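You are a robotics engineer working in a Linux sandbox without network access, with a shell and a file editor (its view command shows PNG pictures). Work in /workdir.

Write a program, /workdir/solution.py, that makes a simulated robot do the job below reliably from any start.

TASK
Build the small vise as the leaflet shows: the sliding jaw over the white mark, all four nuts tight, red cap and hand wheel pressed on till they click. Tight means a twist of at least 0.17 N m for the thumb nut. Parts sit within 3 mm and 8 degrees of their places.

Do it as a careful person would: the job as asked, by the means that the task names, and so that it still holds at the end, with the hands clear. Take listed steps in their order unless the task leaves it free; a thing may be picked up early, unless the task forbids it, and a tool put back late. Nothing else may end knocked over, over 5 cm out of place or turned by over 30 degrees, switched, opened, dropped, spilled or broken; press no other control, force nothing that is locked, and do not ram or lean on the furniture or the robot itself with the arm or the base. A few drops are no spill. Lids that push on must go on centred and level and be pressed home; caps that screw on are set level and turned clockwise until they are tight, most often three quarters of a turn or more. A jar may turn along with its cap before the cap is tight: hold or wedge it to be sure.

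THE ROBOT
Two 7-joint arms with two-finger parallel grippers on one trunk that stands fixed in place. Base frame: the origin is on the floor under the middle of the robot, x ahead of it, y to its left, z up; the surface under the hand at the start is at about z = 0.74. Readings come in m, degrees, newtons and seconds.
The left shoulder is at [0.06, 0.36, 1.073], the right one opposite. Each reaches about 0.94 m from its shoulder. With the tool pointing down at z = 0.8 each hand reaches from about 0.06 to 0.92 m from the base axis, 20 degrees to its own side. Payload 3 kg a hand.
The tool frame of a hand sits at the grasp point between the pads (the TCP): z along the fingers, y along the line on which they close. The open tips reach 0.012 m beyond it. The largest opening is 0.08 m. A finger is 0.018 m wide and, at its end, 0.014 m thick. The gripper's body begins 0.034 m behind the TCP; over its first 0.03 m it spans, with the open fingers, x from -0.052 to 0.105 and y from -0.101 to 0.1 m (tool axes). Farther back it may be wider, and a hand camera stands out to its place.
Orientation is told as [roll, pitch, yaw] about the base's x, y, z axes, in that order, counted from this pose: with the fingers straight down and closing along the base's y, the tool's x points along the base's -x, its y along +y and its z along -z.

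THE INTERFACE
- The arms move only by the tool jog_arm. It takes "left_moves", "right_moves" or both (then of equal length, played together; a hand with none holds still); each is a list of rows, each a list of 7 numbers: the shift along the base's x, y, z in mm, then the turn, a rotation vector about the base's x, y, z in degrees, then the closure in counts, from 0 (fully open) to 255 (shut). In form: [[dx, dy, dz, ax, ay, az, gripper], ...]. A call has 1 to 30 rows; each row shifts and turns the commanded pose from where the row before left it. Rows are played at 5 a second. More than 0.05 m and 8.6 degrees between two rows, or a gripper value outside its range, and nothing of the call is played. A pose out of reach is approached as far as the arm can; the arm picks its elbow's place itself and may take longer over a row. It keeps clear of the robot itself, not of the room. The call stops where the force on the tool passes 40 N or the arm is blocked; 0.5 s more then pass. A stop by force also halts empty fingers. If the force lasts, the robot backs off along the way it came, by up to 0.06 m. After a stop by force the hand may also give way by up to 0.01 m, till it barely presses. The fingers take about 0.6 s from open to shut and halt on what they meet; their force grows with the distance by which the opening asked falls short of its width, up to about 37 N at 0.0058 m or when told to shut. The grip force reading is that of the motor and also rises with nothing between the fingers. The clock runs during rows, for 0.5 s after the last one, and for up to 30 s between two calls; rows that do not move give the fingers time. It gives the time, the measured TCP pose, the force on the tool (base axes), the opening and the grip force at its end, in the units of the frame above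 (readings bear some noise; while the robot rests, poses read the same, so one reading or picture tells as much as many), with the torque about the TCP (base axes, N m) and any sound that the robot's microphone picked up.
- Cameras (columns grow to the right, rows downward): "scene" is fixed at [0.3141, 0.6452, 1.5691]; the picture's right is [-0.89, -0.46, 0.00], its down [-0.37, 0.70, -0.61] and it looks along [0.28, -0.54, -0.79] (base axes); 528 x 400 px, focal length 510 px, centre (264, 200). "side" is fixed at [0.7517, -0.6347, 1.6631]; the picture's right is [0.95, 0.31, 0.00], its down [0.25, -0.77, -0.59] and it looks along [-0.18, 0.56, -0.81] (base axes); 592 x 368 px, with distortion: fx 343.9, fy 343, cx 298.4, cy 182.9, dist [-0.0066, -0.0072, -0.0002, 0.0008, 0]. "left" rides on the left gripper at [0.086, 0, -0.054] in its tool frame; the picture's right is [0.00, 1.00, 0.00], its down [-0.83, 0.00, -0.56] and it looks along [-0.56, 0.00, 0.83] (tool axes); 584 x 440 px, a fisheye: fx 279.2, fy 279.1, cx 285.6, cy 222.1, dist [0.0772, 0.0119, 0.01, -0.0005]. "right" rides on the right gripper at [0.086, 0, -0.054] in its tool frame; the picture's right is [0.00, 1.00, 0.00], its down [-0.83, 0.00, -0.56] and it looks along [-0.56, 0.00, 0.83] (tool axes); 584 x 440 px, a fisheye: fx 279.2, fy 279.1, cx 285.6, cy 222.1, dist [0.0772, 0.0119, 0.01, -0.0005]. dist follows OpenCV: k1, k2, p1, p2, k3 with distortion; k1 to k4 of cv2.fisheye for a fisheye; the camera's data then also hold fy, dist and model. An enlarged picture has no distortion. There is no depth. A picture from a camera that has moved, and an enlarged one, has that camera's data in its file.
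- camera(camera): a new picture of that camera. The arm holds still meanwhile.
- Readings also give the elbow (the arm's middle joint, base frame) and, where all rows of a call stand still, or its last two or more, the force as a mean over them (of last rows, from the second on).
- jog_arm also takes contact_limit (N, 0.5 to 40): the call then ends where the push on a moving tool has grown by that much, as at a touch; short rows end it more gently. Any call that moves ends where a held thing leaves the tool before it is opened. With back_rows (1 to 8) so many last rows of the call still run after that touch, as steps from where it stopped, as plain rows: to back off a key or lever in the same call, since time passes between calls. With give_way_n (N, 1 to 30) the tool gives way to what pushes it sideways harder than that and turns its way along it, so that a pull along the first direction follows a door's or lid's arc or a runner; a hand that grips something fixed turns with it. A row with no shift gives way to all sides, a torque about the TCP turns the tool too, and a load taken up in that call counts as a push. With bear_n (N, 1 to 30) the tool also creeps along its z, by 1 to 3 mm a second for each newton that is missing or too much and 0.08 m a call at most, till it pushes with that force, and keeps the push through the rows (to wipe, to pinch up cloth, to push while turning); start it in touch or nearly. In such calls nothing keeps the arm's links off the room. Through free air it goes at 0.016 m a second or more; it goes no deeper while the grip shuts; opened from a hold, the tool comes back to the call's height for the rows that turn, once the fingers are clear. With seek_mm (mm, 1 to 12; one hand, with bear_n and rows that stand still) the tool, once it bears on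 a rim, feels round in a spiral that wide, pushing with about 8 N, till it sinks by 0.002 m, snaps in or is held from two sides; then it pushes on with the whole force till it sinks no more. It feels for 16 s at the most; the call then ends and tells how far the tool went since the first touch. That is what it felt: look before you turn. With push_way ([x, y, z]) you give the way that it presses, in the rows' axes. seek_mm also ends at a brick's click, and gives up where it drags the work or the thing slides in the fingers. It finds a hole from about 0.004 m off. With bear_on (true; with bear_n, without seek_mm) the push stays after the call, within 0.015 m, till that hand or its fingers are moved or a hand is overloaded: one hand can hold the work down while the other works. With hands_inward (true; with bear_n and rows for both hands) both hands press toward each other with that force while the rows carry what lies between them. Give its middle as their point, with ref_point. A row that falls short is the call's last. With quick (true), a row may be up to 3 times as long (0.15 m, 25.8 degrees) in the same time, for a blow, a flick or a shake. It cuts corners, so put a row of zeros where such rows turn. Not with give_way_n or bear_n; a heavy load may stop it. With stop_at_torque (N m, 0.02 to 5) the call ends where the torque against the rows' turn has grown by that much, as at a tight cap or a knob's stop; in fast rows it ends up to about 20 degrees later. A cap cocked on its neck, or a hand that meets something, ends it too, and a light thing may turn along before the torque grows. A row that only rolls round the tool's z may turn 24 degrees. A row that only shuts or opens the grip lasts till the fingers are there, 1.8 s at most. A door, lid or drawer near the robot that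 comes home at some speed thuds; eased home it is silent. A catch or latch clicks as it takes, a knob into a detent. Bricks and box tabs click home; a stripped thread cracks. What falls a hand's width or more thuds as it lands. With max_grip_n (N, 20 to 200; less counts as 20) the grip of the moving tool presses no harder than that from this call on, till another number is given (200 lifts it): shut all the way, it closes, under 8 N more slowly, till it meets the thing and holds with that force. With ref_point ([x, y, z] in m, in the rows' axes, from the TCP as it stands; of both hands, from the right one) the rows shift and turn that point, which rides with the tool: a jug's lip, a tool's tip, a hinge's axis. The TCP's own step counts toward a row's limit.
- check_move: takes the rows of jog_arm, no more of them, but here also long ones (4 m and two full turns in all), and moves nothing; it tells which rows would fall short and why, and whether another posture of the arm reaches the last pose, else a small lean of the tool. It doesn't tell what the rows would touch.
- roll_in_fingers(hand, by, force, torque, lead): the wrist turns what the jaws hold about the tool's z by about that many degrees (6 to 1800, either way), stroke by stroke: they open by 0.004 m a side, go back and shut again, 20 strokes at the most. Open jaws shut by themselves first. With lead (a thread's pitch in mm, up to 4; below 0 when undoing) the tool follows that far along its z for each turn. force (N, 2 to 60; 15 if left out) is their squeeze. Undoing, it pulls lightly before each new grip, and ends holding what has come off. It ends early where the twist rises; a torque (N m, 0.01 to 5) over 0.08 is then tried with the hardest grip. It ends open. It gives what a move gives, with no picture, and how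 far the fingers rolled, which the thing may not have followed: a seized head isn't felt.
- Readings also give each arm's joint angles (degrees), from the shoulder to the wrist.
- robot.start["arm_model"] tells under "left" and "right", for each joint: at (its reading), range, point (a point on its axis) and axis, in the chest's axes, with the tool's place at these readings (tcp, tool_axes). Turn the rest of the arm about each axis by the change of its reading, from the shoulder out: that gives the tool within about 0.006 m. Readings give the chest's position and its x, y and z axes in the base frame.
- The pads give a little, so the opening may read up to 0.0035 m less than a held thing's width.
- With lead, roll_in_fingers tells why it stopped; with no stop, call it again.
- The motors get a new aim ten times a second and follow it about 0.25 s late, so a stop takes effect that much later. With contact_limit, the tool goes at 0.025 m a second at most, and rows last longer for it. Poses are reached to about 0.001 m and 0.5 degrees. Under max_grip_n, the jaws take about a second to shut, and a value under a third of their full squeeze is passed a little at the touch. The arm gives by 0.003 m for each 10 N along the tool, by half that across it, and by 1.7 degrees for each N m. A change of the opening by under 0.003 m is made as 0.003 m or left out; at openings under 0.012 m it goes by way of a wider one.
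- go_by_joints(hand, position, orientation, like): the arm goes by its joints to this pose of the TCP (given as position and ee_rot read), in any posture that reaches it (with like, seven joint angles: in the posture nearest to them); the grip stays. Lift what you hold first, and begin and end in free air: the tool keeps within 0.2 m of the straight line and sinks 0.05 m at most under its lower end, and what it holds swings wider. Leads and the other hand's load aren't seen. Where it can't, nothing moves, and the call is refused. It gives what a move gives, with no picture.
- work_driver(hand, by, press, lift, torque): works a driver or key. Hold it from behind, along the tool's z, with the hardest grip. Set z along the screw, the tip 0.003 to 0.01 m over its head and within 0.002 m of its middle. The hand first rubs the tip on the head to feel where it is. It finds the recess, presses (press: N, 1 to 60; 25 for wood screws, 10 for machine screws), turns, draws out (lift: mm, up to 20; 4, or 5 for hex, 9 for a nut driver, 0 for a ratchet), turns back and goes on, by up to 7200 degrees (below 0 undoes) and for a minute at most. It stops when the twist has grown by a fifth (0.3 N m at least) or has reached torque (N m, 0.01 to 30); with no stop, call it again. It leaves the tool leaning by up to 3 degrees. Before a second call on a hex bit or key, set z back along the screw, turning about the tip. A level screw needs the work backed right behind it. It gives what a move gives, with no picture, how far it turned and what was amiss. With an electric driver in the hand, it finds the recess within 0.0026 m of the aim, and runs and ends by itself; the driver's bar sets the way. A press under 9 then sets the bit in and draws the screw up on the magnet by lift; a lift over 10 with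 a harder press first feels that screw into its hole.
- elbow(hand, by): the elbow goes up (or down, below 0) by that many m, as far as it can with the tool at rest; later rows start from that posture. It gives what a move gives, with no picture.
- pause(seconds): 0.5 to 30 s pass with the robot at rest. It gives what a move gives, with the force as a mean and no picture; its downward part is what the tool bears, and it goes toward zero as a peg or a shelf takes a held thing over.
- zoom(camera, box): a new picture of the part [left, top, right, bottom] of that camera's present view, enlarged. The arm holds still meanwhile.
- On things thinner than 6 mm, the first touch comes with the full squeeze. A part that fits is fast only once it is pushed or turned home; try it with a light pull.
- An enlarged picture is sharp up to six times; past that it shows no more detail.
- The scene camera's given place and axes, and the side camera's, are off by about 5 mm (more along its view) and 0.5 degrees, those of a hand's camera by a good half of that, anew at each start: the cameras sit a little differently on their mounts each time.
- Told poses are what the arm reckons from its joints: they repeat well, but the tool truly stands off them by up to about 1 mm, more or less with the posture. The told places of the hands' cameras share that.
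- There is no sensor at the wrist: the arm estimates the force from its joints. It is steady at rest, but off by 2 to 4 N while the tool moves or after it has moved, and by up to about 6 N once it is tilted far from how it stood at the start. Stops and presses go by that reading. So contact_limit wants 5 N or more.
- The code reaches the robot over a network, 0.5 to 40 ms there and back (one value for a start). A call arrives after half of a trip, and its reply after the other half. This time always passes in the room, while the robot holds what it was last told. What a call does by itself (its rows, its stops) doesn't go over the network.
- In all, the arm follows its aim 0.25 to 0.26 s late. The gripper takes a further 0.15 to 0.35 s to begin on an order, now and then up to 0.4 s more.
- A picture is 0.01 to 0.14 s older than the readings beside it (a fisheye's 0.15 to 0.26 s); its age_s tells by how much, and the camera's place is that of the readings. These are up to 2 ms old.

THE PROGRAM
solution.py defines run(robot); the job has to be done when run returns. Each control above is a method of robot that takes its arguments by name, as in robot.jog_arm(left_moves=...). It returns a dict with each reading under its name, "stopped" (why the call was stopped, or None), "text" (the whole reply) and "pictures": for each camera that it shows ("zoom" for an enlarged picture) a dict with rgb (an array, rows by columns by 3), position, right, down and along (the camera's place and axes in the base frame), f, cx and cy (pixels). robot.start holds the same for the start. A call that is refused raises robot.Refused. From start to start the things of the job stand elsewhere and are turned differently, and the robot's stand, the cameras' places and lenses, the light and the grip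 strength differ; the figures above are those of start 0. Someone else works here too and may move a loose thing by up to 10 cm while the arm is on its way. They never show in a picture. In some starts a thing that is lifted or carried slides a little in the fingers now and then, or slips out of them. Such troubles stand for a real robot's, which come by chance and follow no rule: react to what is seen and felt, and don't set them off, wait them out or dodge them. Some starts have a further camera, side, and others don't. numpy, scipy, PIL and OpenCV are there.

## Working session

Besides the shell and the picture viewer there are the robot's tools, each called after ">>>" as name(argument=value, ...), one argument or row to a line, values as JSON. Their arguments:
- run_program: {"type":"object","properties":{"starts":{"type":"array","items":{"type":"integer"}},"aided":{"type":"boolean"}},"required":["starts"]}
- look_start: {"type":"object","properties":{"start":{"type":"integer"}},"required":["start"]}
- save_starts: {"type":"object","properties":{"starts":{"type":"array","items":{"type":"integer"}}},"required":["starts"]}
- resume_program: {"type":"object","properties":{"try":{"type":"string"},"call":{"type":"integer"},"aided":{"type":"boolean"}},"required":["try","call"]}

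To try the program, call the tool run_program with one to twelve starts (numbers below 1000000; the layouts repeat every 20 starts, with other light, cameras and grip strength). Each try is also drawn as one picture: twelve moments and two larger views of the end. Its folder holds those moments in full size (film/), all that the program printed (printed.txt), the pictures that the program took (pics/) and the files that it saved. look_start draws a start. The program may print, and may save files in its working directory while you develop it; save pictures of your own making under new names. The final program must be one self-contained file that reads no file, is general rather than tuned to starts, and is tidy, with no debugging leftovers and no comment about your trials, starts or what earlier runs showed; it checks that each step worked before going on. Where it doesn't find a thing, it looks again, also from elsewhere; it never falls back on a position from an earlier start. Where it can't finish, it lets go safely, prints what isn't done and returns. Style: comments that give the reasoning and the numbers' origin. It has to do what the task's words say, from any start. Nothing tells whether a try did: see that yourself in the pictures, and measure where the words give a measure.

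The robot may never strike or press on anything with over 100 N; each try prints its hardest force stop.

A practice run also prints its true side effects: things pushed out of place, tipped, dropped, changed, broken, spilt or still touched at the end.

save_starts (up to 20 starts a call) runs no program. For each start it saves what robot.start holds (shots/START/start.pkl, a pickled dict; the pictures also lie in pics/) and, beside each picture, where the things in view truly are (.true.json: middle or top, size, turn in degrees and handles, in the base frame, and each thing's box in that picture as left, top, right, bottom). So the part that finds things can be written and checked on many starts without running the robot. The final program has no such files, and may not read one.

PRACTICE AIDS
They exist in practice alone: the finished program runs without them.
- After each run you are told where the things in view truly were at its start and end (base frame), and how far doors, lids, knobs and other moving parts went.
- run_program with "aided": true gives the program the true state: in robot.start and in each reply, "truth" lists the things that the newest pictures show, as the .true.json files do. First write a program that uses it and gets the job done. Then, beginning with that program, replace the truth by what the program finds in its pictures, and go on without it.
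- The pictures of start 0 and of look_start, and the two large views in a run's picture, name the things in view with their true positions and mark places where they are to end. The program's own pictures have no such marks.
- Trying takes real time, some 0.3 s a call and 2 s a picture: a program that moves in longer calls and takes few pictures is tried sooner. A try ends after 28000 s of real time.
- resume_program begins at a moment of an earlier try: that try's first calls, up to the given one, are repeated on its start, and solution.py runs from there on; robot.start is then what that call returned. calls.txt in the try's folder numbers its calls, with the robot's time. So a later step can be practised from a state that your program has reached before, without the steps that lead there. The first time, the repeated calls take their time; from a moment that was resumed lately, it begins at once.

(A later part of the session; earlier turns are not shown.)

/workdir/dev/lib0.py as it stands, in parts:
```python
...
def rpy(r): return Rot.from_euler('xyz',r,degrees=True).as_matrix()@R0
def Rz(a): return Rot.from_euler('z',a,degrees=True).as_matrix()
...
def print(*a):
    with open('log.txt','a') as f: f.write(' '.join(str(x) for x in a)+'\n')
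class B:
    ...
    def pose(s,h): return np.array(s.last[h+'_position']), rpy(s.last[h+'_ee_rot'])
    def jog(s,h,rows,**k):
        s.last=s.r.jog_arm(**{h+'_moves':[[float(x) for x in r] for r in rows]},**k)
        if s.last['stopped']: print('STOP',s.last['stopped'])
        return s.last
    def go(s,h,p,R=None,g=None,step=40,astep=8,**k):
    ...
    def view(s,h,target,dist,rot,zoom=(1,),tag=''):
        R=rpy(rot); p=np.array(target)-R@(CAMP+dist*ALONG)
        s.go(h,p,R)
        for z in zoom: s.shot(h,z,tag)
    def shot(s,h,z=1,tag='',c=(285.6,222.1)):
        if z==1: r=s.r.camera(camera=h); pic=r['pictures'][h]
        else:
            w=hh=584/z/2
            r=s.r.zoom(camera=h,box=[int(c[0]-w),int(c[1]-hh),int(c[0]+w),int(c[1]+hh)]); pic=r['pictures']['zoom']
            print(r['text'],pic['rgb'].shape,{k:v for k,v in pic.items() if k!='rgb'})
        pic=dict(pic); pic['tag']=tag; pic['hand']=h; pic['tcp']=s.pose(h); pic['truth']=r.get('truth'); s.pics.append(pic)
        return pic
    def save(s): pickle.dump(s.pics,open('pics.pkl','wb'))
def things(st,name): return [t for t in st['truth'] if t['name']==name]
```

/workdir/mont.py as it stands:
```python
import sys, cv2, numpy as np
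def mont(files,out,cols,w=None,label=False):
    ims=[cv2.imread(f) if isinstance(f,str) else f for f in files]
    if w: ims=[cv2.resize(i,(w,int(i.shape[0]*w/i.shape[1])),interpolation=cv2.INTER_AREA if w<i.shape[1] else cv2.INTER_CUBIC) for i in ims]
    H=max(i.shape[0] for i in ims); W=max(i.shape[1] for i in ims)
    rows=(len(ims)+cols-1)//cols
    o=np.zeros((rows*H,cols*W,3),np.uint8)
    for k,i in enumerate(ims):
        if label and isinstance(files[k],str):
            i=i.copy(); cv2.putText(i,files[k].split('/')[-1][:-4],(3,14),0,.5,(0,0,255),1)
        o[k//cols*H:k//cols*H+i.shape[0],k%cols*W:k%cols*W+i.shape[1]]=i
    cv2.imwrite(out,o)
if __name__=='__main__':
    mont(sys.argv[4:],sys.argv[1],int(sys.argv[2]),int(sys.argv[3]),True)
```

```bash
cd /workdir; R=$(ls -d runs/* | tail -1); echo $R; grep -v times $R/log.txt | cut -c1-260; python3 mont.py pics/a.png 3 450 $R/pics/*zoom.png $(ls $R/pics/*scene.png | tail -1)
```

```text
runs/007_start11
go left [0.5278 0.0672 0.876 ] err mm [-0.4 -0.8  0. ] deg [ 0.18 -0.08 -0.1 ] [18.9, 18.3, 13.0, 126.8, -7.4, 35.6, 12.3]
above [0.5273, 0.0668, 0.876] [0.0, 0.0, -24.9] [0.6, 0.8, 0.4] [-0.03, -0.02, -0.06] 0.0389 0.0 [{'name': 'blue vise bed', 'centre': [0.505, 0.042, 0.779], 'size': [0.2, 0.084, 0.079], 'yaw': -25.0, 'tilt': 0, 'foot_top_z': [0.74, 0.819]}]
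go left [0.5278 0.0672 0.776 ] err mm [0.7 0.8 0.2] deg [ 0.09 -0.04  0.1 ] [21.5, 31.5, 9.3, 124.9, -12.0, 24.3, 15.5]
at [0.5284, 0.0681, 0.7762] [0.0, 0.0, -24.9] [-0.8, 0.6, 0.9] [-0.01, -0.22, -0.13] 0.0389 0.0 [{'name': 'blue vise bed', 'centre': [0.505, 0.042, 0.779], 'size': [0.2, 0.084, 0.079], 'yaw': -25.0, 'tilt': 0, 'foot_top_z': [0.74, 0.819]}]
time: 8.2
left_position: [0.5279, 0.0667, 0.7762]
left_ee_rot: [0.0, -0.1, -25.2]
left_wrist_force: [-0.4, -2.6, 0.6]
left_mean force: [-0.58, -1.52, 0.68]
left_wrist_torque: [0.15, -0.2, -0.17]
left_finger_gap: 0.02
left_grasp_force: 28.3
left_joint angles: [21.5, 31.5, 9.4, 125.0, -12.0, 24.3, 15.3]
left_elbow: [0.273, 0.261, 1.3]
right_position: [0.5164, -0.1512, 1.0539]
right_ee_rot: [0.0, 0.0, 0.0]
right_wrist_force: [0.1, 1.3, 1.3]
right_mean force: [0.07, 1.29, 1.28]
right_wrist_torque: [0.01, 0.05, -0.04]
right_finger_gap: 0.08
right_grasp_force: 0.1
right_joint angles: [18.9, -6.7, 5.6, 129.0, 0.8, 57.7, 24.0]
right_elbow: [0.0999, -0.338, 1.3959]
left joints allow a turn about the tool's z of: [260.0, -150.0]
chest position: [-0.0, -0.0002, 1.073]
chest axes: [[1.0, 0.0, 0.0], [0.0, 1.0, 0.0001], [0.0, -0.0001, 1.0]]
grip [0.5279, 0.0667, 0.7762] [0.0, -0.1, -25.4] [-0.8, -1.8, 0.6] [-0.35, -0.15, -0.48] 0.02 28.3 [{'name': 'blue vise bed', 'centre': [0.505, 0.042, 0.779], 'size': [0.2, 0.084, 0.079], 'yaw': -25.0, 'tilt': 0, 'foot_top_z': [0.74, 0.819]}]
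go left [0.5278 0.0672 0.786 ] err mm [-0.5  0.8 -9.7] deg [0.13 0.27 0.2 ] [21.4, 31.3, 9.5, 125.1, -11.8, 24.6, 15.4]
lift [0.5272, 0.0681, 0.7764] [0.0, 0.3, -24.8] [4.8, -4.7, -20.1] [0.01, -0.18, -0.04] 0.02 27.5 [{'name': 'blue vise bed', 'centre': [0.504, 0.043, 0.779], 'size': [0.2, 0.084, 0.079], 'yaw': -25.0, 'tilt': 0, 'foot_top_z': [0.74, 0.819]}]
STOP stopped in row 8 (left hand): the held thing left the tool; the commanded pose is now the measured one
go left [0.5278 0.0672 0.806 ] err mm [ 1.2 -0.9  4.6] deg [-0.17 -0.14  0.2 ] [20.3, 26.9, 10.9, 126.0, -10.4, 27.7, 14.4]
lift [0.5294, 0.0671, 0.81] [-0.1, -0.2, -24.8] [1.3, 1.8, -0.2] [-0.16, -0.01, -0.02] 0.0 21.9 [{'name': 'blue vise bed', 'centre': [0.505, 0.048, 0.779], 'size': [0.2, 0.084, 0.079], 'yaw': -26.0, 'tilt': 0, 'foot_top_z': [0.74, 0.819]}]
go left [ 0.5881 -0.0129  0.806 ] err mm [-1.4  0.3 -0.7] deg [-0.12  0.19 -0.2 ] [9.5, 42.8, 27.6, 103.5, -28.5, 40.9, -67.4]
moved [0.5871, -0.0125, 0.8055] [0.0, -0.3, -120.1] [1.7, 1.6, 0.5] [-0.01, 0.2, -0.26] 0.0 21.9 [{'name': 'blue vise bed', 'centre': [0.505, 0.048, 0.779], 'size': [0.2, 0.084, 0.079], 'yaw': -26.0, 'tilt': 0, 'foot_top_z': [0.74, 0.819]}]
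STOP stopped in row 10 (left hand): the force on the tool passed its limit at 41 N (the readings are from after the stop); the commanded pose is now the measured one
go left [ 0.5881 -0.0129  0.776 ] err mm [ 2.1 -0.7 18.3] deg [-0.04  0.14 -0.  ] [10.2, 44.4, 26.8, 102.3, -29.0, 40.5, -67.1]
down [0.5902, -0.0136, 0.7943] [0.0, 0.0, -120.0] [-0.1, 0.4, 5.0] [-0.04, 0.04, -0.07] 0.0 22.3 [{'name': 'blue vise bed', 'centre': [0.505, 0.048, 0.779], 'size': [0.2, 0.084, 0.079], 'yaw': -26.0, 'tilt': 0, 'foot_top_z': [0.74, 0.819]}]
STOP stopped in row 8 (left hand): the force on the tool passed its limit at 45 N (the readings are from after the stop); the commanded pose is now the measured one
go left [ 0.5981 -0.0129  0.776 ] err mm [-7.  -0.8 18.4] deg [ 0.09  0.76 -0.2 ] [10.0, 44.8, 27.1, 101.6, -28.6, 41.3, -67.8]
drag [0.5911, -0.0137, 0.7944] [-0.5, -0.2, -120.2] [-2.0, 2.4, 6.0] [0.02, -0.04, -0.14] 0.0 21.8 [{'name': 'blue vise bed', 'centre': [0.505, 0.048, 0.779], 'size': [0.2, 0.084, 0.079], 'yaw': -26.0, 'tilt': 0, 'foot_top_z': [0.74, 0.819]}]
go left [ 0.5881 -0.0129  0.876 ] err mm [-2.4 -0.8  0.3] deg [ 0.   0.  -0.2] [7.0, 35.1, 31.3, 104.8, -24.2, 46.8, -69.7]
up [0.5857, -0.0137, 0.876] [0.0, 0.0, -120.2] [2.7, 0.0, -1.1] [-0.15, 0.23, -0.11] 0.0389 0.1 [{'name': 'blue vise bed', 'centre': [0.505, 0.047, 0.779], 'size': [0.2, 0.084, 0.079], 'yaw': -26.0, 'tilt': 0, 'foot_top_z': [0.74, 0.819]}]
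go left [0.5049 0.0467 0.8929] err mm [ 0.9 -0.3 -0.2] deg [-0.05 -0.09  0.4 ] [19.7, 12.6, 13.9, 138.3, -15.0, 14.8, 17.3]
```

View /workdir/pics/a.png

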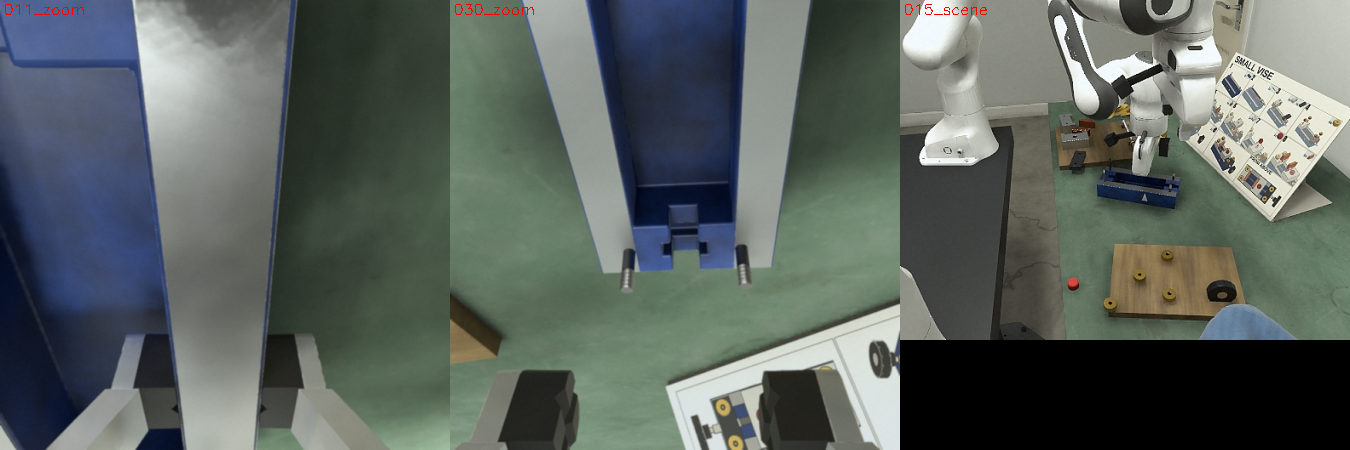

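```bash
cd /workdir; cat > solution.py <<'E'
import sys; sys.path.insert(0,'/workdir/dev')
from lib0 import *
def run(robot):
    b=B(robot); h='left'
    b.go('right',[0.45,-0.45,1.05])
    t=things(robot.start,'blue vise bed')[0]
    c=np.array(t['centre']); y=t['yaw']
    def st(tag,r=None):
        r=r or b.last
        t=things(r,'blue vise bed')
        print(tag,r['time'],r[h+'_position'],r[h+'_ee_rot'],r[h+'_wrist_force'],r[h+'_wrist_torque'],r[h+'_finger_gap'],t and (t[0]['centre'],t[0]['yaw']))
    p=c.copy(); p[2]=0.778
    b.go(h,p+[0,0,.1],rpy([0,0,y-90]),g=0); st('above')
    for i in range(3): b.last=robot.pause(seconds=.5); st('pause')
    for d in ([.3,0,0],)*4+([-.3,0,0],)*4+([0,.5,0],)*3+([0,0,-.5],)*3:
        b.jog(h,[d+[0,0,0,0]]); st(d)
    b.last=robot.pause(seconds=2); st('pause')
    b.go(h,p,rpy([0,0,y-90]),step=15); st('at')
    for i in range(6):
        b.jog(h,[[0,0,0,0,0,-3,0]]*4); st('turn')
    for i in range(6):
        b.jog(h,[[3,-3,0,0,0,0,0]]*4); st('push')
    b.jog(h,[[-2,2,0,0,0,2,0]]*3); st('back')
    b.jog(h,[[0,0,10,0,0,0,0]]*12); st('up')
    b.view(h,c+[.05,-.05,0],0.24,[0,-10,-10],(2.5,)); st('end')
    b.save()
E
```

```text
(no output)
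```

>>> run_program(
  starts=[11],
  aided=true,
)

```text
start 11: the program ran to its end; ended at 48 s after 37 calls; force stops 6, the hardest at 48 N; side effects: none; picture: runs/008_start11/film.png
truly, at the start (base frame, m): blue vise bed middle [0.505, 0.042, 0.779], turned -25.0 degrees; vise spindle middle [0.534, 0.309, 0.77], turned -180.0 degrees; bronze saddle middle [0.633, 0.287, 0.773], turned -26.0 degrees; fixed jaw middle [0.349, 0.415, 0.771], turned 6.0 degrees; sliding jaw middle [0.364, 0.301, 0.771], turned -90.0 degrees; spindle keep middle [0.363, 0.201, 0.763], turned 162.0 degrees; copper jaw face middle [0.387, 0.348, 0.768], turned -96.0 degrees; copper jaw face middle [0.414, 0.409, 0.768], turned 62.0 degrees; thumb nut middle [0.508, -0.197, 0.763], turned 32.0 degrees; thumb nut middle [0.441, -0.237, 0.763], turned 168.0 degrees; thumb nut middle [0.375, -0.29, 0.763], turned 109.0 degrees; thumb nut middle [0.484, -0.291, 0.763], turned 11.0 degrees; retaining cap middle [0.313, -0.216, 0.747], turned 14.0 degrees; hand wheel middle [0.579, -0.303, 0.774], turned -90.0 degrees; fittings board middle [0.511, -0.244, 0.748], turned -104.0 degrees; jaw board middle [0.434, 0.308, 0.754], turned -90.0 degrees
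truly, at the end (base frame, m): blue vise bed middle [0.521, 0.035, 0.779], turned -73.0 degrees; vise spindle middle [0.534, 0.309, 0.77], turned -180.0 degrees; bronze saddle middle [0.633, 0.287, 0.773], turned -26.0 degrees; fixed jaw middle [0.349, 0.415, 0.771], turned 6.0 degrees; sliding jaw middle [0.364, 0.301, 0.771], turned -90.0 degrees; spindle keep middle [0.363, 0.201, 0.763], turned 162.0 degrees; copper jaw face middle [0.387, 0.348, 0.768], turned -96.0 degrees; copper jaw face middle [0.414, 0.409, 0.768], turned 62.0 degrees; thumb nut middle [0.508, -0.197, 0.763], turned 32.0 degrees; thumb nut middle [0.441, -0.237, 0.763], turned 168.0 degrees; thumb nut middle [0.375, -0.29, 0.763], turned 109.0 degrees; thumb nut middle [0.484, -0.291, 0.763], turned 11.0 degrees; retaining cap middle [0.313, -0.216, 0.747], turned 14.0 degrees; hand wheel middle [0.579, -0.303, 0.774], turned -90.0 degrees; blue work t-shirt middle [0.523, -0.503, 0.793], its own corners (two of the hem, then the upper outer ends) [[0.442, -0.486, 0.742], [0.465, -0.484, 0.741], [0.446, -0.54, 0.763], [0.439, -0.515, 0.741]], the middle of its top edge [0.551, -0.512, 0.841], 10% lying open; fittings board middle [0.511, -0.244, 0.748], turned -104.0 degrees
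```

```bash
cd /workdir; R=$(ls -d runs/* | tail -1); echo $R; grep -v times $R/log.txt | cut -c1-200
```

```text
runs/008_start11
go right [ 0.45 -0.45  1.05] err mm [ 0.5  0.4 -0.2] deg [0. 0. 0.] [2.7, -25.2, -14.9, 146.9, -7.5, 57.8, -6.9]
go left [0.505 0.042 0.878] err mm [-0.4 -0.1  0.6] deg [0.13 0.05 0.  ] [17.9, 17.6, 17.4, 127.8, -9.0, 35.8, -73.1]
above 6.4 [0.5046, 0.0419, 0.8786] [-0.1, 0.1, -115.0] [1.0, 1.4, 0.3] [-0.18, 0.22, -0.25] 0.08 ([0.505, 0.042, 0.779], -25.0)
pause 7.4 [0.5049, 0.0419, 0.8785] [-0.1, 0.0, -114.8] [0.2, 1.0, 0.0] [-0.1, 0.1, -0.2] 0.08 ([0.505, 0.042, 0.779], -25.0)
pause 8.4 [0.5049, 0.0419, 0.8786] [-0.1, 0.0, -114.8] [0.1, 1.0, 0.1] [-0.09, 0.1, -0.2] 0.08 ([0.505, 0.042, 0.779], -25.0)
pause 9.4 [0.5049, 0.0419, 0.8786] [-0.1, 0.0, -114.8] [0.1, 0.9, 0.1] [-0.09, 0.09, -0.2] 0.08 ([0.505, 0.042, 0.779], -25.0)
[0.3, 0, 0] 10.2 [0.5049, 0.042, 0.8786] [-0.1, 0.0, -114.8] [0.2, 1.1, 0.0] [-0.1, 0.1, -0.2] 0.08 ([0.505, 0.042, 0.779], -25.0)
[0.3, 0, 0] 10.9 [0.5057, 0.0418, 0.8786] [-0.1, 0.0, -114.8] [-0.4, -0.6, -0.4] [0.09, 0.08, -0.15] 0.08 ([0.505, 0.042, 0.779], -25.0)
[0.3, 0, 0] 11.6 [0.5057, 0.0418, 0.8788] [-0.1, 0.0, -114.8] [-0.5, -0.5, -0.4] [0.07, 0.06, -0.15] 0.08 ([0.505, 0.042, 0.779], -25.0)
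[0.3, 0, 0] 12.3 [0.5057, 0.0418, 0.8788] [-0.1, 0.0, -114.8] [-0.5, -0.6, -0.3] [0.08, 0.06, -0.15] 0.08 ([0.505, 0.042, 0.779], -25.0)
[-0.3, 0, 0] 13.0 [0.5057, 0.0418, 0.8788] [-0.1, 0.0, -114.8] [-0.5, -0.5, -0.3] [0.08, 0.07, -0.15] 0.08 ([0.505, 0.042, 0.779], -25.0)
[-0.3, 0, 0] 13.7 [0.5057, 0.0418, 0.8788] [-0.1, 0.0, -114.8] [-0.5, -0.5, -0.4] [0.07, 0.06, -0.16] 0.08 ([0.505, 0.042, 0.779], -25.0)
[-0.3, 0, 0] 14.4 [0.5056, 0.0417, 0.8788] [-0.1, 0.0, -114.8] [-0.5, -0.4, -0.4] [0.06, 0.06, -0.15] 0.08 ([0.505, 0.042, 0.779], -25.0)
[-0.3, 0, 0] 15.2 [0.5048, 0.0418, 0.8787] [-0.1, 0.0, -114.8] [1.0, 0.0, 0.1] [0.01, 0.19, -0.19] 0.08 ([0.505, 0.042, 0.779], -25.0)
[0, 0.5, 0] 15.9 [0.5048, 0.0418, 0.8786] [-0.1, 0.0, -114.8] [0.8, -0.2, 0.0] [0.03, 0.18, -0.18] 0.08 ([0.505, 0.042, 0.779], -25.0)
[0, 0.5, 0] 16.6 [0.505, 0.0428, 0.8786] [-0.1, 0.0, -114.8] [0.1, -0.4, 0.1] [-0.05, 0.08, -0.1] 0.08 ([0.505, 0.042, 0.779], -25.0)
[0, 0.5, 0] 17.3 [0.505, 0.0427, 0.8786] [-0.1, 0.0, -114.8] [0.0, -0.5, 0.2] [-0.05, 0.06, -0.1] 0.08 ([0.505, 0.042, 0.779], -25.0)
[0, 0, -0.5] 18.0 [0.505, 0.0427, 0.8786] [-0.1, 0.0, -114.8] [0.0, -0.5, 0.3] [-0.05, 0.06, -0.1] 0.08 ([0.505, 0.042, 0.779], -25.0)
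[0, 0, -0.5] 18.7 [0.505, 0.0427, 0.8774] [-0.1, 0.0, -114.8] [0.8, -0.3, 1.7] [-0.13, 0.15, -0.1] 0.08 ([0.505, 0.042, 0.779], -25.0)
[0, 0, -0.5] 19.4 [0.5051, 0.0427, 0.8776] [-0.1, 0.0, -114.8] [0.6, -0.4, 1.7] [-0.11, 0.13, -0.1] 0.08 ([0.505, 0.042, 0.779], -25.0)
pause 22.0 [0.5051, 0.0427, 0.8776] [-0.1, 0.0, -114.8] [0.7, -0.3, 1.7] [-0.12, 0.14, -0.11] 0.08 ([0.505, 0.042, 0.779], -25.0)
go left [0.505 0.042 0.778] err mm [-0.6  0.6 -0.5] deg [-0.04 -0.31 -0.3 ] [21.4, 31.1, 12.5, 126.1, -16.4, 24.0, -68.1]
at 23.9 [0.5044, 0.0426, 0.7775] [0.3, 0.1, -115.3] [-0.1, -0.1, 0.6] [0.03, -0.05, -0.03] 0.08 ([0.505, 0.042, 0.779], -25.0)
turn 25.2 [0.5017, 0.0399, 0.7781] [0.1, 0.9, -125.3] [-6.8, -7.2, 0.8] [0.5, -0.11, 1.04] 0.08 ([0.505, 0.044, 0.779], -27.0)
turn 26.5 [0.5067, 0.0439, 0.7822] [-1.5, 0.7, -137.1] [3.0, 2.6, 9.4] [0.81, 0.49, 0.99] 0.0798 ([0.504, 0.046, 0.779], -34.0)
STOP stopped in row 4 (left hand): the force on the tool passed its limit at 40 N (the readings are from after the stop); the commanded pose is now the measured one
turn 27.8 [0.5056, 0.0427, 0.7825] [-1.7, -0.2, -141.6] [-0.3, 0.0, 0.8] [-0.04, -0.02, -0.23] 0.08 ([0.503, 0.045, 0.779], -38.0)
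turn 29.1 [0.5054, 0.0425, 0.7842] [-1.6, -0.2, -150.1] [-1.1, 0.8, 5.0] [-0.04, 0.11, 1.92] 0.0792 ([0.503, 0.045, 0.779], -46.0)
turn 30.4 [0.5057, 0.0426, 0.7847] [-1.8, -0.4, -161.6] [-2.7, 0.1, 3.4] [-0.28, 0.22, 1.46] 0.0789 ([0.504, 0.046, 0.779], -57.0)
turn 31.7 [0.506, 0.0434, 0.7851] [-1.8, -0.3, -173.6] [-4.6, 2.6, 6.7] [0.18, 0.07, 1.7] 0.0789 ([0.504, 0.047, 0.779], -69.0)
push 33.0 [0.5113, 0.0349, 0.7848] [-2.2, -0.6, -176.2] [-20.5, 17.5, 15.4] [0.2, -0.02, 1.1] 0.0783 ([0.507, 0.047, 0.779], -72.0)
STOP stopped in row 3 (left hand): the force on the tool passed its limit at 43 N (the readings are from after the stop); the commanded pose is now the measured one
push 34.0 [0.5133, 0.0337, 0.7846] [-2.2, -0.6, -176.2] [-1.8, 5.7, 2.1] [-0.21, -0.2, 0.24] 0.0792 ([0.509, 0.045, 0.779], -72.0)
STOP stopped in row 4 (left hand): the force on the tool passed its limit at 40 N (the readings are from after the stop); the commanded pose is now the measured one
push 35.5 [0.5171, 0.0305, 0.7846] [-2.2, -1.0, -175.9] [-0.8, 5.1, 2.3] [-0.28, -0.09, 0.18] 0.0783 ([0.512, 0.043, 0.779], -72.0)
STOP stopped in row 4 (left hand): the force on the tool passed its limit at 40 N (the readings are from after the stop); the commanded pose is now the measured one
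push 36.9 [0.5214, 0.0274, 0.7844] [-2.2, -1.4, -175.4] [-4.9, 6.1, 4.5] [-0.18, -0.16, 0.12] 0.0777 ([0.516, 0.04, 0.779], -73.0)
STOP stopped in row 4 (left hand): the force on the tool passed its limit at 40 N (the readings are from after the stop); the commanded pose is now the measured one
push 38.3 [0.5239, 0.0259, 0.7842] [-2.1, -1.8, -175.0] [-1.6, 4.6, 2.2] [-0.24, 0.07, 0.39] 0.0786 ([0.518, 0.038, 0.779], -73.0)
STOP stopped in row 4 (left hand): the force on the tool passed its limit at 48 N (the readings are from after the stop); the commanded pose is now the measured one
push 39.8 [0.5279, 0.0232, 0.7843] [-1.9, -2.0, -174.8] [-3.3, 5.5, 4.4] [-0.21, 0.0, 0.41] 0.0783 ([0.521, 0.035, 0.779], -73.0)
back 41.0 [0.5222, 0.0281, 0.7844] [-2.1, -2.1, -169.2] [0.5, -0.7, 1.1] [0.03, -0.06, -0.08] 0.08 ([0.521, 0.035, 0.779], -73.0)
up 43.9 [0.5216, 0.0287, 0.9037] [-2.2, -2.1, -169.2] [1.0, 0.0, -1.2] [0.03, 0.09, -0.18] 0.08 ([0.521, 0.035, 0.779], -73.0)
go left [0.4829 0.0047 0.9129] err mm [ 1.6 -0.5  1.6] deg [-0.21 -0.06  0.27] [30.6, 11.4, 9.5, 132.3, -14.5, 28.3, 42.3]
end 48.4 [0.4845, 0.0042, 0.9145] [-0.2, -10.1, -9.7] [1.7, 1.8, 0.6] [-0.03, 0.15, -0.08] 0.08 ([0.521, 0.035, 0.779], -73.0)
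```

```bash
cd /workdir; cat > solution.py <<'E'
import sys; sys.path.insert(0,'/workdir/dev')
from lib0 import *
def run(robot):
    b=B(robot); h='left'
    b.go('right',[0.45,-0.45,1.05])
    def bed():
        t=things(robot.camera(camera='scene'),'blue vise bed')[0]
        return np.array(t['centre']), t['yaw']
    def st(tag,r=None):
        r=r or b.last
        t=things(r,'blue vise bed')
        print(tag,r['time'],r[h+'_position'],r[h+'_ee_rot'],r[h+'_wrist_force'],r[h+'_wrist_torque'],r[h+'_finger_gap'],t and (t[0]['centre'],t[0]['yaw']))
    c,y=bed()
    p=c+Rz(y)@[-0.04,0,0]; p[2]=0.776
    b.go(h,p+[0,0,.1],rpy([0,0,y]),g=250); b.go(h,p,step=15); st('at')
    d=Rz(y)@[-3,0,0]
    for i in range(4):
        b.jog(h,[list(d)+[0,0,0,250]]*4); st('pull')
    b.jog(h,[list(-d)+[0,0,0,250]]*3+[[0,0,20,0,0,0,250]]*5)
    c,y=bed()
    # grip wall, lift a little, drag
    p=c+Rz(y)@[0.0,0.032,0]; p[2]=0.772
    b.go(h,p+[0,0,.1],rpy([0,0,y]),g=150); b.go(h,p,step=15); st('at')
    b.jog(h,[[0,0,0,0,0,0,255]]); st('grip')
    for i in range(2): b.jog(h,[[0,0,2.5,0,0,0,255]]); st('lift')
    d=Rz(y)@[3,0,0]
    for i in range(3):
        b.jog(h,[list(d)+[0,0,0,255]]*4); st('along')
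    d=Rz(y)@[0,-3,0]
    for i in range(4):
        b.jog(h,[list(d)+[0,0,0,255]]*4); st('across')
    for i in range(4):
        b.jog(h,[[0,0,0,0,0,-2,255]]*4); st('turn')
    for i in range(4):
        b.jog(h,[list(-d)+[0,0,0,255]]*4); st('back')
    b.jog(h,[[0,0,-5,0,0,0,255],[0,0,0,0,0,0,150]]);b.jog(h,[[0,0,20,0,0,0,150]]*5); st('end')
E
```

```text
(no output)
```

>>> run_program(
  starts=[11],
  aided=true,
)

```text
start 11: the program ran to its end; ended at 42 s after 32 calls; force stops 0; side effects: none; picture: runs/009_start11/film.png
truly, at the start (base frame, m): blue vise bed middle [0.505, 0.042, 0.779], turned -25.0 degrees; vise spindle middle [0.534, 0.309, 0.77], turned -180.0 degrees; bronze saddle middle [0.633, 0.287, 0.773], turned -26.0 degrees; fixed jaw middle [0.349, 0.415, 0.771], turned 6.0 degrees; sliding jaw middle [0.364, 0.301, 0.771], turned -90.0 degrees; spindle keep middle [0.363, 0.201, 0.763], turned 162.0 degrees; copper jaw face middle [0.387, 0.348, 0.768], turned -96.0 degrees; copper jaw face middle [0.414, 0.409, 0.768], turned 62.0 degrees; thumb nut middle [0.508, -0.197, 0.763], turned 32.0 degrees; thumb nut middle [0.441, -0.237, 0.763], turned 168.0 degrees; thumb nut middle [0.375, -0.29, 0.763], turned 109.0 degrees; thumb nut middle [0.484, -0.291, 0.763], turned 11.0 degrees; retaining cap middle [0.313, -0.216, 0.747], turned 14.0 degrees; hand wheel middle [0.579, -0.303, 0.774], turned -90.0 degrees; fittings board middle [0.511, -0.244, 0.748], turned -104.0 degrees; jaw board middle [0.434, 0.308, 0.754], turned -90.0 degrees
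truly, at the end (base frame, m): blue vise bed middle [0.504, 0.036, 0.779], turned -43.0 degrees; vise spindle middle [0.534, 0.309, 0.77], turned -180.0 degrees; bronze saddle middle [0.633, 0.287, 0.773], turned -26.0 degrees; fixed jaw middle [0.349, 0.415, 0.771], turned 6.0 degrees; sliding jaw middle [0.364, 0.301, 0.771], turned -90.0 degrees; spindle keep middle [0.363, 0.201, 0.763], turned 162.0 degrees; copper jaw face middle [0.387, 0.348, 0.768], turned -96.0 degrees; copper jaw face middle [0.414, 0.409, 0.768], turned 62.0 degrees; thumb nut middle [0.508, -0.197, 0.763], turned 32.0 degrees; thumb nut middle [0.441, -0.237, 0.763], turned 168.0 degrees; thumb nut middle [0.375, -0.29, 0.763], turned 109.0 degrees; thumb nut middle [0.484, -0.291, 0.763], turned 11.0 degrees; retaining cap middle [0.313, -0.216, 0.747], turned 14.0 degrees; hand wheel middle [0.579, -0.303, 0.774], turned -90.0 degrees; blue work t-shirt middle [0.523, -0.503, 0.793], its own corners (two of the hem, then the upper outer ends) [[0.442, -0.486, 0.742], [0.465, -0.484, 0.741], [0.446, -0.54, 0.763], [0.439, -0.515, 0.741]], the middle of its top edge [0.551, -0.512, 0.841], 10% lying open; jaw board middle [0.434, 0.308, 0.754], turned -90.0 degrees
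```

```bash
cd /workdir; R=$(ls -d runs/* | tail -1); echo $R; grep -v times $R/log.txt | cut -c1-200
```

```text
runs/009_start11
go right [ 0.45 -0.45  1.05] err mm [-0.9 -0.7 -0.4] deg [0.2 0.  0.1] [2.6, -25.4, -15.2, 147.1, -7.4, 57.8, -7.3]
go left [0.4687 0.0589 0.876 ] err mm [-0.5 -0.9 -0.5] deg [ 0.18 -0.08  0.  ] [20.5, 12.6, 15.5, 135.9, -6.7, 32.2, 16.4]
go left [0.4687 0.0589 0.776 ] err mm [ 0.4 -0.1  0. ] deg [-0.09  0.04  0.1 ] [24.2, 27.2, 10.2, 133.8, -14.0, 19.9, 21.6]
at 6.4 [0.4691, 0.0588, 0.776] [0.1, 0.0, -24.9] [0.8, 1.0, 1.0] [-0.09, 0.08, -0.11] 0.0026 ([0.505, 0.042, 0.779], -25.0)
pull 7.7 [0.4587, 0.0648, 0.7769] [0.1, -0.1, -24.9] [1.9, -0.4, -0.4] [0.13, 0.16, -0.14] 0.0026 ([0.505, 0.042, 0.779], -25.0)
pull 9.0 [0.4532, 0.0668, 0.7766] [-0.1, -0.5, -25.2] [18.7, -7.4, -6.0] [-0.04, 0.24, -0.49] 0.0026 ([0.505, 0.042, 0.779], -25.0)
pull 10.3 [0.4432, 0.0725, 0.7781] [0.0, -0.6, -24.9] [18.2, -8.2, -2.6] [0.2, 0.07, -0.11] 0.0026 ([0.494, 0.048, 0.779], -25.0)
pull 11.6 [0.4331, 0.0774, 0.7782] [0.0, -0.6, -24.8] [20.4, -9.8, -2.5] [0.26, 0.21, -0.04] 0.0023 ([0.485, 0.052, 0.779], -25.0)
go left [0.4985 0.081  0.872 ] err mm [1.1 0.2 0.4] deg [ 0.09 -0.04  0.1 ] [17.8, 14.6, 14.2, 133.5, -6.7, 32.5, 12.3]
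go left [0.4985 0.081  0.772 ] err mm [-0.5 -0.5  0.2] deg [0. 0. 0.] [21.4, 28.9, 9.4, 131.3, -13.1, 20.6, 17.1]
at 17.1 [0.498, 0.0805, 0.7722] [0.1, 0.0, -24.9] [1.2, 0.1, 1.2] [0.14, 0.13, 0.02] 0.0325 ([0.485, 0.052, 0.779], -25.0)
grip 18.2 [0.4983, 0.0812, 0.7724] [0.0, 0.0, -24.8] [3.0, 3.1, 1.3] [0.24, 0.0, 0.07] 0.02 ([0.485, 0.053, 0.779], -25.0)
lift 18.9 [0.4983, 0.0812, 0.7724] [0.0, 0.0, -24.8] [4.1, 0.4, -3.7] [-0.13, 0.43, -0.09] 0.02 ([0.485, 0.053, 0.779], -25.0)
lift 19.6 [0.4983, 0.0812, 0.7724] [0.0, 0.0, -24.8] [5.6, -1.5, -12.1] [0.26, -0.18, 0.16] 0.02 ([0.485, 0.053, 0.779], -25.0)
along 21.0 [0.504, 0.0789, 0.7728] [0.0, 0.6, -25.8] [-11.9, 9.8, -6.6] [-0.38, -0.09, -0.51] 0.02 ([0.489, 0.051, 0.779], -26.0)
along 22.3 [0.514, 0.0739, 0.7725] [0.0, 0.6, -26.0] [-12.3, 11.2, 0.7] [0.1, 0.14, -0.75] 0.02 ([0.497, 0.047, 0.779], -27.0)
along 23.6 [0.5252, 0.0683, 0.7727] [0.0, 0.6, -26.1] [-12.5, 9.6, -1.4] [-0.18, 0.1, -0.59] 0.0203 ([0.506, 0.043, 0.779], -27.0)
across 24.9 [0.5259, 0.0617, 0.7727] [0.0, 0.2, -25.7] [2.3, 15.9, -4.7] [-0.35, -0.02, -0.54] 0.0206 ([0.506, 0.036, 0.779], -27.0)
across 26.2 [0.5218, 0.0513, 0.7732] [0.0, 0.2, -25.5] [3.0, 17.1, -0.1] [-0.49, 0.02, -0.71] 0.02 ([0.503, 0.025, 0.779], -26.0)
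across 27.5 [0.5174, 0.0402, 0.7738] [0.0, 0.1, -25.0] [6.8, 14.8, -2.2] [0.05, 0.37, -0.26] 0.02 ([0.498, 0.014, 0.779], -25.0)
across 28.9 [0.5133, 0.0292, 0.7743] [0.0, 0.1, -25.0] [8.6, 16.4, 0.5] [-0.44, 0.17, -0.26] 0.02 ([0.494, 0.003, 0.779], -25.0)
turn 30.2 [0.5126, 0.0264, 0.7745] [0.0, 0.0, -31.5] [7.8, 9.5, -10.8] [-0.26, -0.06, 0.65] 0.0215 ([0.494, 0.0, 0.779], -27.0)
turn 31.6 [0.5116, 0.0259, 0.7744] [0.0, 0.1, -39.3] [4.4, 9.9, -8.7] [-0.32, -0.08, 0.81] 0.0241 ([0.493, -0.001, 0.779], -27.0)
turn 32.9 [0.5108, 0.0258, 0.7751] [0.0, 0.2, -46.6] [2.3, 7.2, -5.6] [0.02, -0.01, 1.16] 0.0273 ([0.493, -0.001, 0.779], -28.0)
turn 34.2 [0.5108, 0.0245, 0.7753] [0.0, 0.0, -54.2] [1.7, 5.8, -6.2] [-0.2, -0.33, 1.25] 0.0304 ([0.493, -0.002, 0.779], -29.0)
back 35.5 [0.5124, 0.0275, 0.776] [0.0, -0.1, -56.0] [-2.5, -10.9, -8.5] [-0.12, -0.16, 0.49] 0.0302 ([0.494, 0.002, 0.779], -31.0)
back 36.9 [0.5163, 0.0365, 0.7765] [0.1, -0.2, -56.3] [-6.6, -12.8, -6.6] [0.27, -0.24, 0.48] 0.0284 ([0.496, 0.012, 0.779], -35.0)
back 38.2 [0.5213, 0.0472, 0.7767] [0.1, -0.2, -56.3] [-2.6, -13.9, -10.7] [0.24, -0.49, 0.52] 0.0264 ([0.5, 0.024, 0.779], -39.0)
back 39.5 [0.5267, 0.0574, 0.7765] [0.0, -0.3, -56.5] [-5.7, -15.2, -6.7] [0.16, -0.36, 0.5] 0.0249 ([0.504, 0.035, 0.779], -43.0)
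end 42.3 [0.5303, 0.0656, 0.872] [0.0, -0.3, -57.0] [1.0, 0.3, -1.5] [0.06, 0.04, -0.02] 0.0328 ([0.504, 0.036, 0.779], -43.0)
```

```bash
cd /workdir
cat > solution.py <<'E'
import sys; sys.path.insert(0,'/workdir/dev')
from lib0 import *
def run(robot):
    b=B(robot)
    t=things(robot.start,'blue vise bed')[0]
    c=np.array(t['centre'])
    for h,o,s in (('left','right',1),('right','left',-1)):
        b.go(o,[0.4,-0.5*s,1.1],rpy([0,0,0]))
        first=True
        for rot in ([0,0,0],[0,25,0],[0,0,60*s],[0,0,-60*s],[0,25,-100*s],[0,0,-120*s],[0,0,-180*s]):
            b.view(h,c,0.26,rot,()); b.last=robot.pause(seconds=.5)
            b.shot(h,2.4,'bed')
            if first:
                first=False
                b.shot(h,1.7,'fingers',c=(286,268))
                b.shot(h,4,'fingerA',c=(145,345)); b.shot(h,4,'fingerB',c=(427,345))
                b.jog(h,[[0,0,0,0,0,0,180]]); b.last=robot.pause(seconds=1)
                b.shot(h,3,'fingers2',c=(286,340)); b.pics[-1]['gap']=b.last[h+'_finger_gap']
        b.go(h,b.pose(h)[0]+[0,0,.05],rpy([0,0,-90*s]))
    b.save()
E
```

```text
(no output)
```

>>> run_program(
  starts=[4,10,12],
  aided=true,
)

```text
start 4: the program ran to its end; ended at 65 s after 58 calls; force stops 0; side effects: none; picture: runs/010_start4/film.png
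truly, at the start (base frame, m): blue vise bed middle [0.472, -0.03, 0.779], turned -81.0 degrees; vise spindle middle [0.569, 0.275, 0.77], turned -176.0 degrees; bronze saddle middle [0.48, 0.298, 0.789], turned -90.0 degrees; fixed jaw middle [0.421, 0.361, 0.771], turned 81.0 degrees; sliding jaw middle [0.388, 0.265, 0.771], turned -175.0 degrees; spindle keep middle [0.405, 0.179, 0.763], turned -86.0 degrees; copper jaw face middle [0.509, 0.371, 0.768], turned 44.0 degrees; copper jaw face middle [0.489, 0.242, 0.768], turned 77.0 degrees; thumb nut middle [0.613, -0.208, 0.75], turned -28.0 degrees; thumb nut middle [0.335, -0.322, 0.752], turned -81.0 degrees; thumb nut middle [0.489, -0.236, 0.763], turned -162.0 degrees; thumb nut middle [0.412, -0.321, 0.763], turned 117.0 degrees; retaining cap middle [0.578, -0.258, 0.763], turned 180.0 degrees; hand wheel middle [0.555, -0.33, 0.774], turned -76.0 degrees; jaw board middle [0.469, 0.268, 0.754], turned -86.0 degrees; yellow polishing cloth middle [0.53, 0.487, 0.759], its own corners [[0.665, 0.47, 0.741], [0.541, 0.446, 0.741], [0.42, 0.561, 0.741], [0.503, 0.431, 0.742]], 21% lying open
truly, at the end (base frame, m): blue vise bed middle [0.472, -0.03, 0.779], turned -81.0 degrees; vise spindle middle [0.569, 0.275, 0.77], turned -176.0 degrees; bronze saddle middle [0.48, 0.298, 0.789], turned -90.0 degrees; fixed jaw middle [0.421, 0.361, 0.771], turned 81.0 degrees; sliding jaw middle [0.388, 0.265, 0.771], turned -175.0 degrees; spindle keep middle [0.405, 0.179, 0.763], turned -86.0 degrees; copper jaw face middle [0.509, 0.371, 0.768], turned 44.0 degrees; copper jaw face middle [0.489, 0.242, 0.768], turned 77.0 degrees; thumb nut middle [0.613, -0.208, 0.75], turned -28.0 degrees; thumb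 nut middle [0.335, -0.322, 0.752], turned -81.0 degrees; thumb nut middle [0.489, -0.236, 0.763], turned -162.0 degrees; thumb nut middle [0.412, -0.321, 0.763], turned 117.0 degrees; retaining cap middle [0.578, -0.258, 0.763], turned 180.0 degrees; hand wheel middle [0.555, -0.33, 0.774], turned -76.0 degrees; vise leaflet middle [0.809, 0.006, 0.873], turned -85.0 degrees; fittings board middle [0.474, -0.291, 0.748], turned -89.0 degrees

start 10: the program ran to its end; ended at 66 s after 58 calls; force stops 0; side effects: none; picture: runs/010_start10/film.png
truly, at the start (base frame, m): blue vise bed middle [0.535, 0.03, 0.779], turned -14.0 degrees; vise spindle middle [0.58, 0.315, 0.77], turned 180.0 degrees; bronze saddle middle [0.633, 0.394, 0.773], turned -84.0 degrees; fixed jaw middle [0.393, 0.422, 0.771], turned 6.0 degrees; sliding jaw middle [0.426, 0.3, 0.771], turned 120.0 degrees; spindle keep middle [0.335, 0.219, 0.747], turned 8.0 degrees; copper jaw face middle [0.514, 0.34, 0.768], turned -103.0 degrees; copper jaw face middle [0.523, 0.288, 0.768], turned 65.0 degrees; thumb nut middle [0.573, -0.274, 0.763], turned 174.0 degrees; thumb nut middle [0.648, -0.274, 0.747], turned 156.0 degrees; thumb nut middle [0.506, -0.224, 0.763], turned 178.0 degrees; thumb nut middle [0.605, -0.186, 0.749], turned 104.0 degrees; retaining cap middle [0.395, -0.232, 0.763], turned -159.0 degrees; hand wheel middle [0.568, -0.321, 0.774], turned -80.0 degrees; jaw board middle [0.48, 0.315, 0.754], turned -90.0 degrees; yellow polishing cloth middle [0.53, 0.537, 0.759], its own corners [[0.665, 0.52, 0.741], [0.541, 0.496, 0.741], [0.42, 0.611, 0.741], [0.503, 0.481, 0.742]], 21% lying open
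truly, at the end (base frame, m): blue vise bed middle [0.535, 0.03, 0.779], turned -14.0 degrees; vise spindle middle [0.58, 0.315, 0.77], turned 180.0 degrees; bronze saddle middle [0.633, 0.394, 0.773], turned -84.0 degrees; fixed jaw middle [0.393, 0.422, 0.771], turned 6.0 degrees; sliding jaw middle [0.426, 0.3, 0.771], turned 120.0 degrees; spindle keep middle [0.335, 0.219, 0.747], turned 8.0 degrees; copper jaw face middle [0.514, 0.34, 0.768], turned -103.0 degrees; copper jaw face middle [0.523, 0.288, 0.768], turned 65.0 degrees; thumb nut middle [0.573, -0.274, 0.763], turned 174.0 degrees; thumb nut middle [0.648, -0.274, 0.747], turned 156.0 degrees; thumb nut middle [0.506, -0.224, 0.763], turned 178.0 degrees; thumb nut middle [0.605, -0.186, 0.749], turned 104.0 degrees; retaining cap middle [0.395, -0.232, 0.763], turned -159.0 degrees; hand wheel middle [0.568, -0.321, 0.774], turned -80.0 degrees; vise leaflet middle [0.776, 0.118, 0.873], turned -96.0 degrees; yellow polishing cloth middle [0.53, 0.537, 0.759], its own corners [[0.665, 0.52, 0.741], [0.541, 0.496, 0.741], [0.42, 0.611, 0.741], [0.503, 0.481, 0.742]], 21% lying open

start 12: the program ran to its end; ended at 65 s after 58 calls; force stops 0; side effects: none; picture: runs/010_start12/film.png
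truly, at the start (base frame, m): blue vise bed middle [0.51, -0.081, 0.779], turned -143.0 degrees; vise spindle middle [0.618, 0.213, 0.77], turned 178.0 degrees; bronze saddle middle [0.571, 0.148, 0.789], turned 29.0 degrees; fixed jaw middle [0.411, 0.313, 0.771], turned -38.0 degrees; sliding jaw middle [0.677, 0.234, 0.755], turned 167.0 degrees; spindle keep middle [0.446, 0.132, 0.763], turned -91.0 degrees; copper jaw face middle [0.52, 0.294, 0.768], turned 179.0 degrees; copper jaw face middle [0.419, 0.233, 0.768], turned -125.0 degrees; thumb nut middle [0.55, -0.274, 0.763], turned -116.0 degrees; thumb nut middle [0.502, -0.377, 0.763], turned -58.0 degrees; thumb nut middle [0.67, -0.296, 0.75], turned 66.0 degrees; thumb nut middle [0.4, -0.364, 0.75], turned 108.0 degrees; retaining cap middle [0.419, -0.427, 0.747], turned -115.0 degrees; hand wheel middle [0.615, -0.37, 0.774], turned -72.0 degrees; fittings board middle [0.535, -0.329, 0.748], turned -90.0 degrees; vise leaflet middle [0.902, -0.013, 0.873], turned -96.0 degrees
truly, at the end (base frame, m): blue vise bed middle [0.51, -0.081, 0.779], turned -143.0 degrees; vise spindle middle [0.618, 0.213, 0.77], turned 178.0 degrees; bronze saddle middle [0.571, 0.148, 0.789], turned 29.0 degrees; fixed jaw middle [0.411, 0.313, 0.771], turned -38.0 degrees; sliding jaw middle [0.677, 0.234, 0.755], turned 167.0 degrees; spindle keep middle [0.446, 0.132, 0.763], turned -91.0 degrees; copper jaw face middle [0.52, 0.294, 0.768], turned 179.0 degrees; copper jaw face middle [0.419, 0.233, 0.768], turned -125.0 degrees; thumb nut middle [0.55, -0.274, 0.763], turned -116.0 degrees; thumb nut middle [0.502, -0.377, 0.763], turned -58.0 degrees; thumb nut middle [0.67, -0.296, 0.75], turned 66.0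 degrees; thumb nut middle [0.4, -0.364, 0.75], turned 108.0 degrees; retaining cap middle [0.419, -0.427, 0.747], turned -115.0 degrees; hand wheel middle [0.615, -0.37, 0.774], turned -72.0 degrees; fittings board middle [0.535, -0.329, 0.748], turned -90.0 degrees; vise leaflet middle [0.902, -0.013, 0.873], turned -96.0 degrees
```

```bash
cd /workdir; R=$(ls -d runs/* | tail -1); echo $R; F=($(ls $R/pics/*zoom.png)); python3 mont.py pics/a.png 2 0 ${F[@]:1:4}
```

```text
runs/010_start4
```

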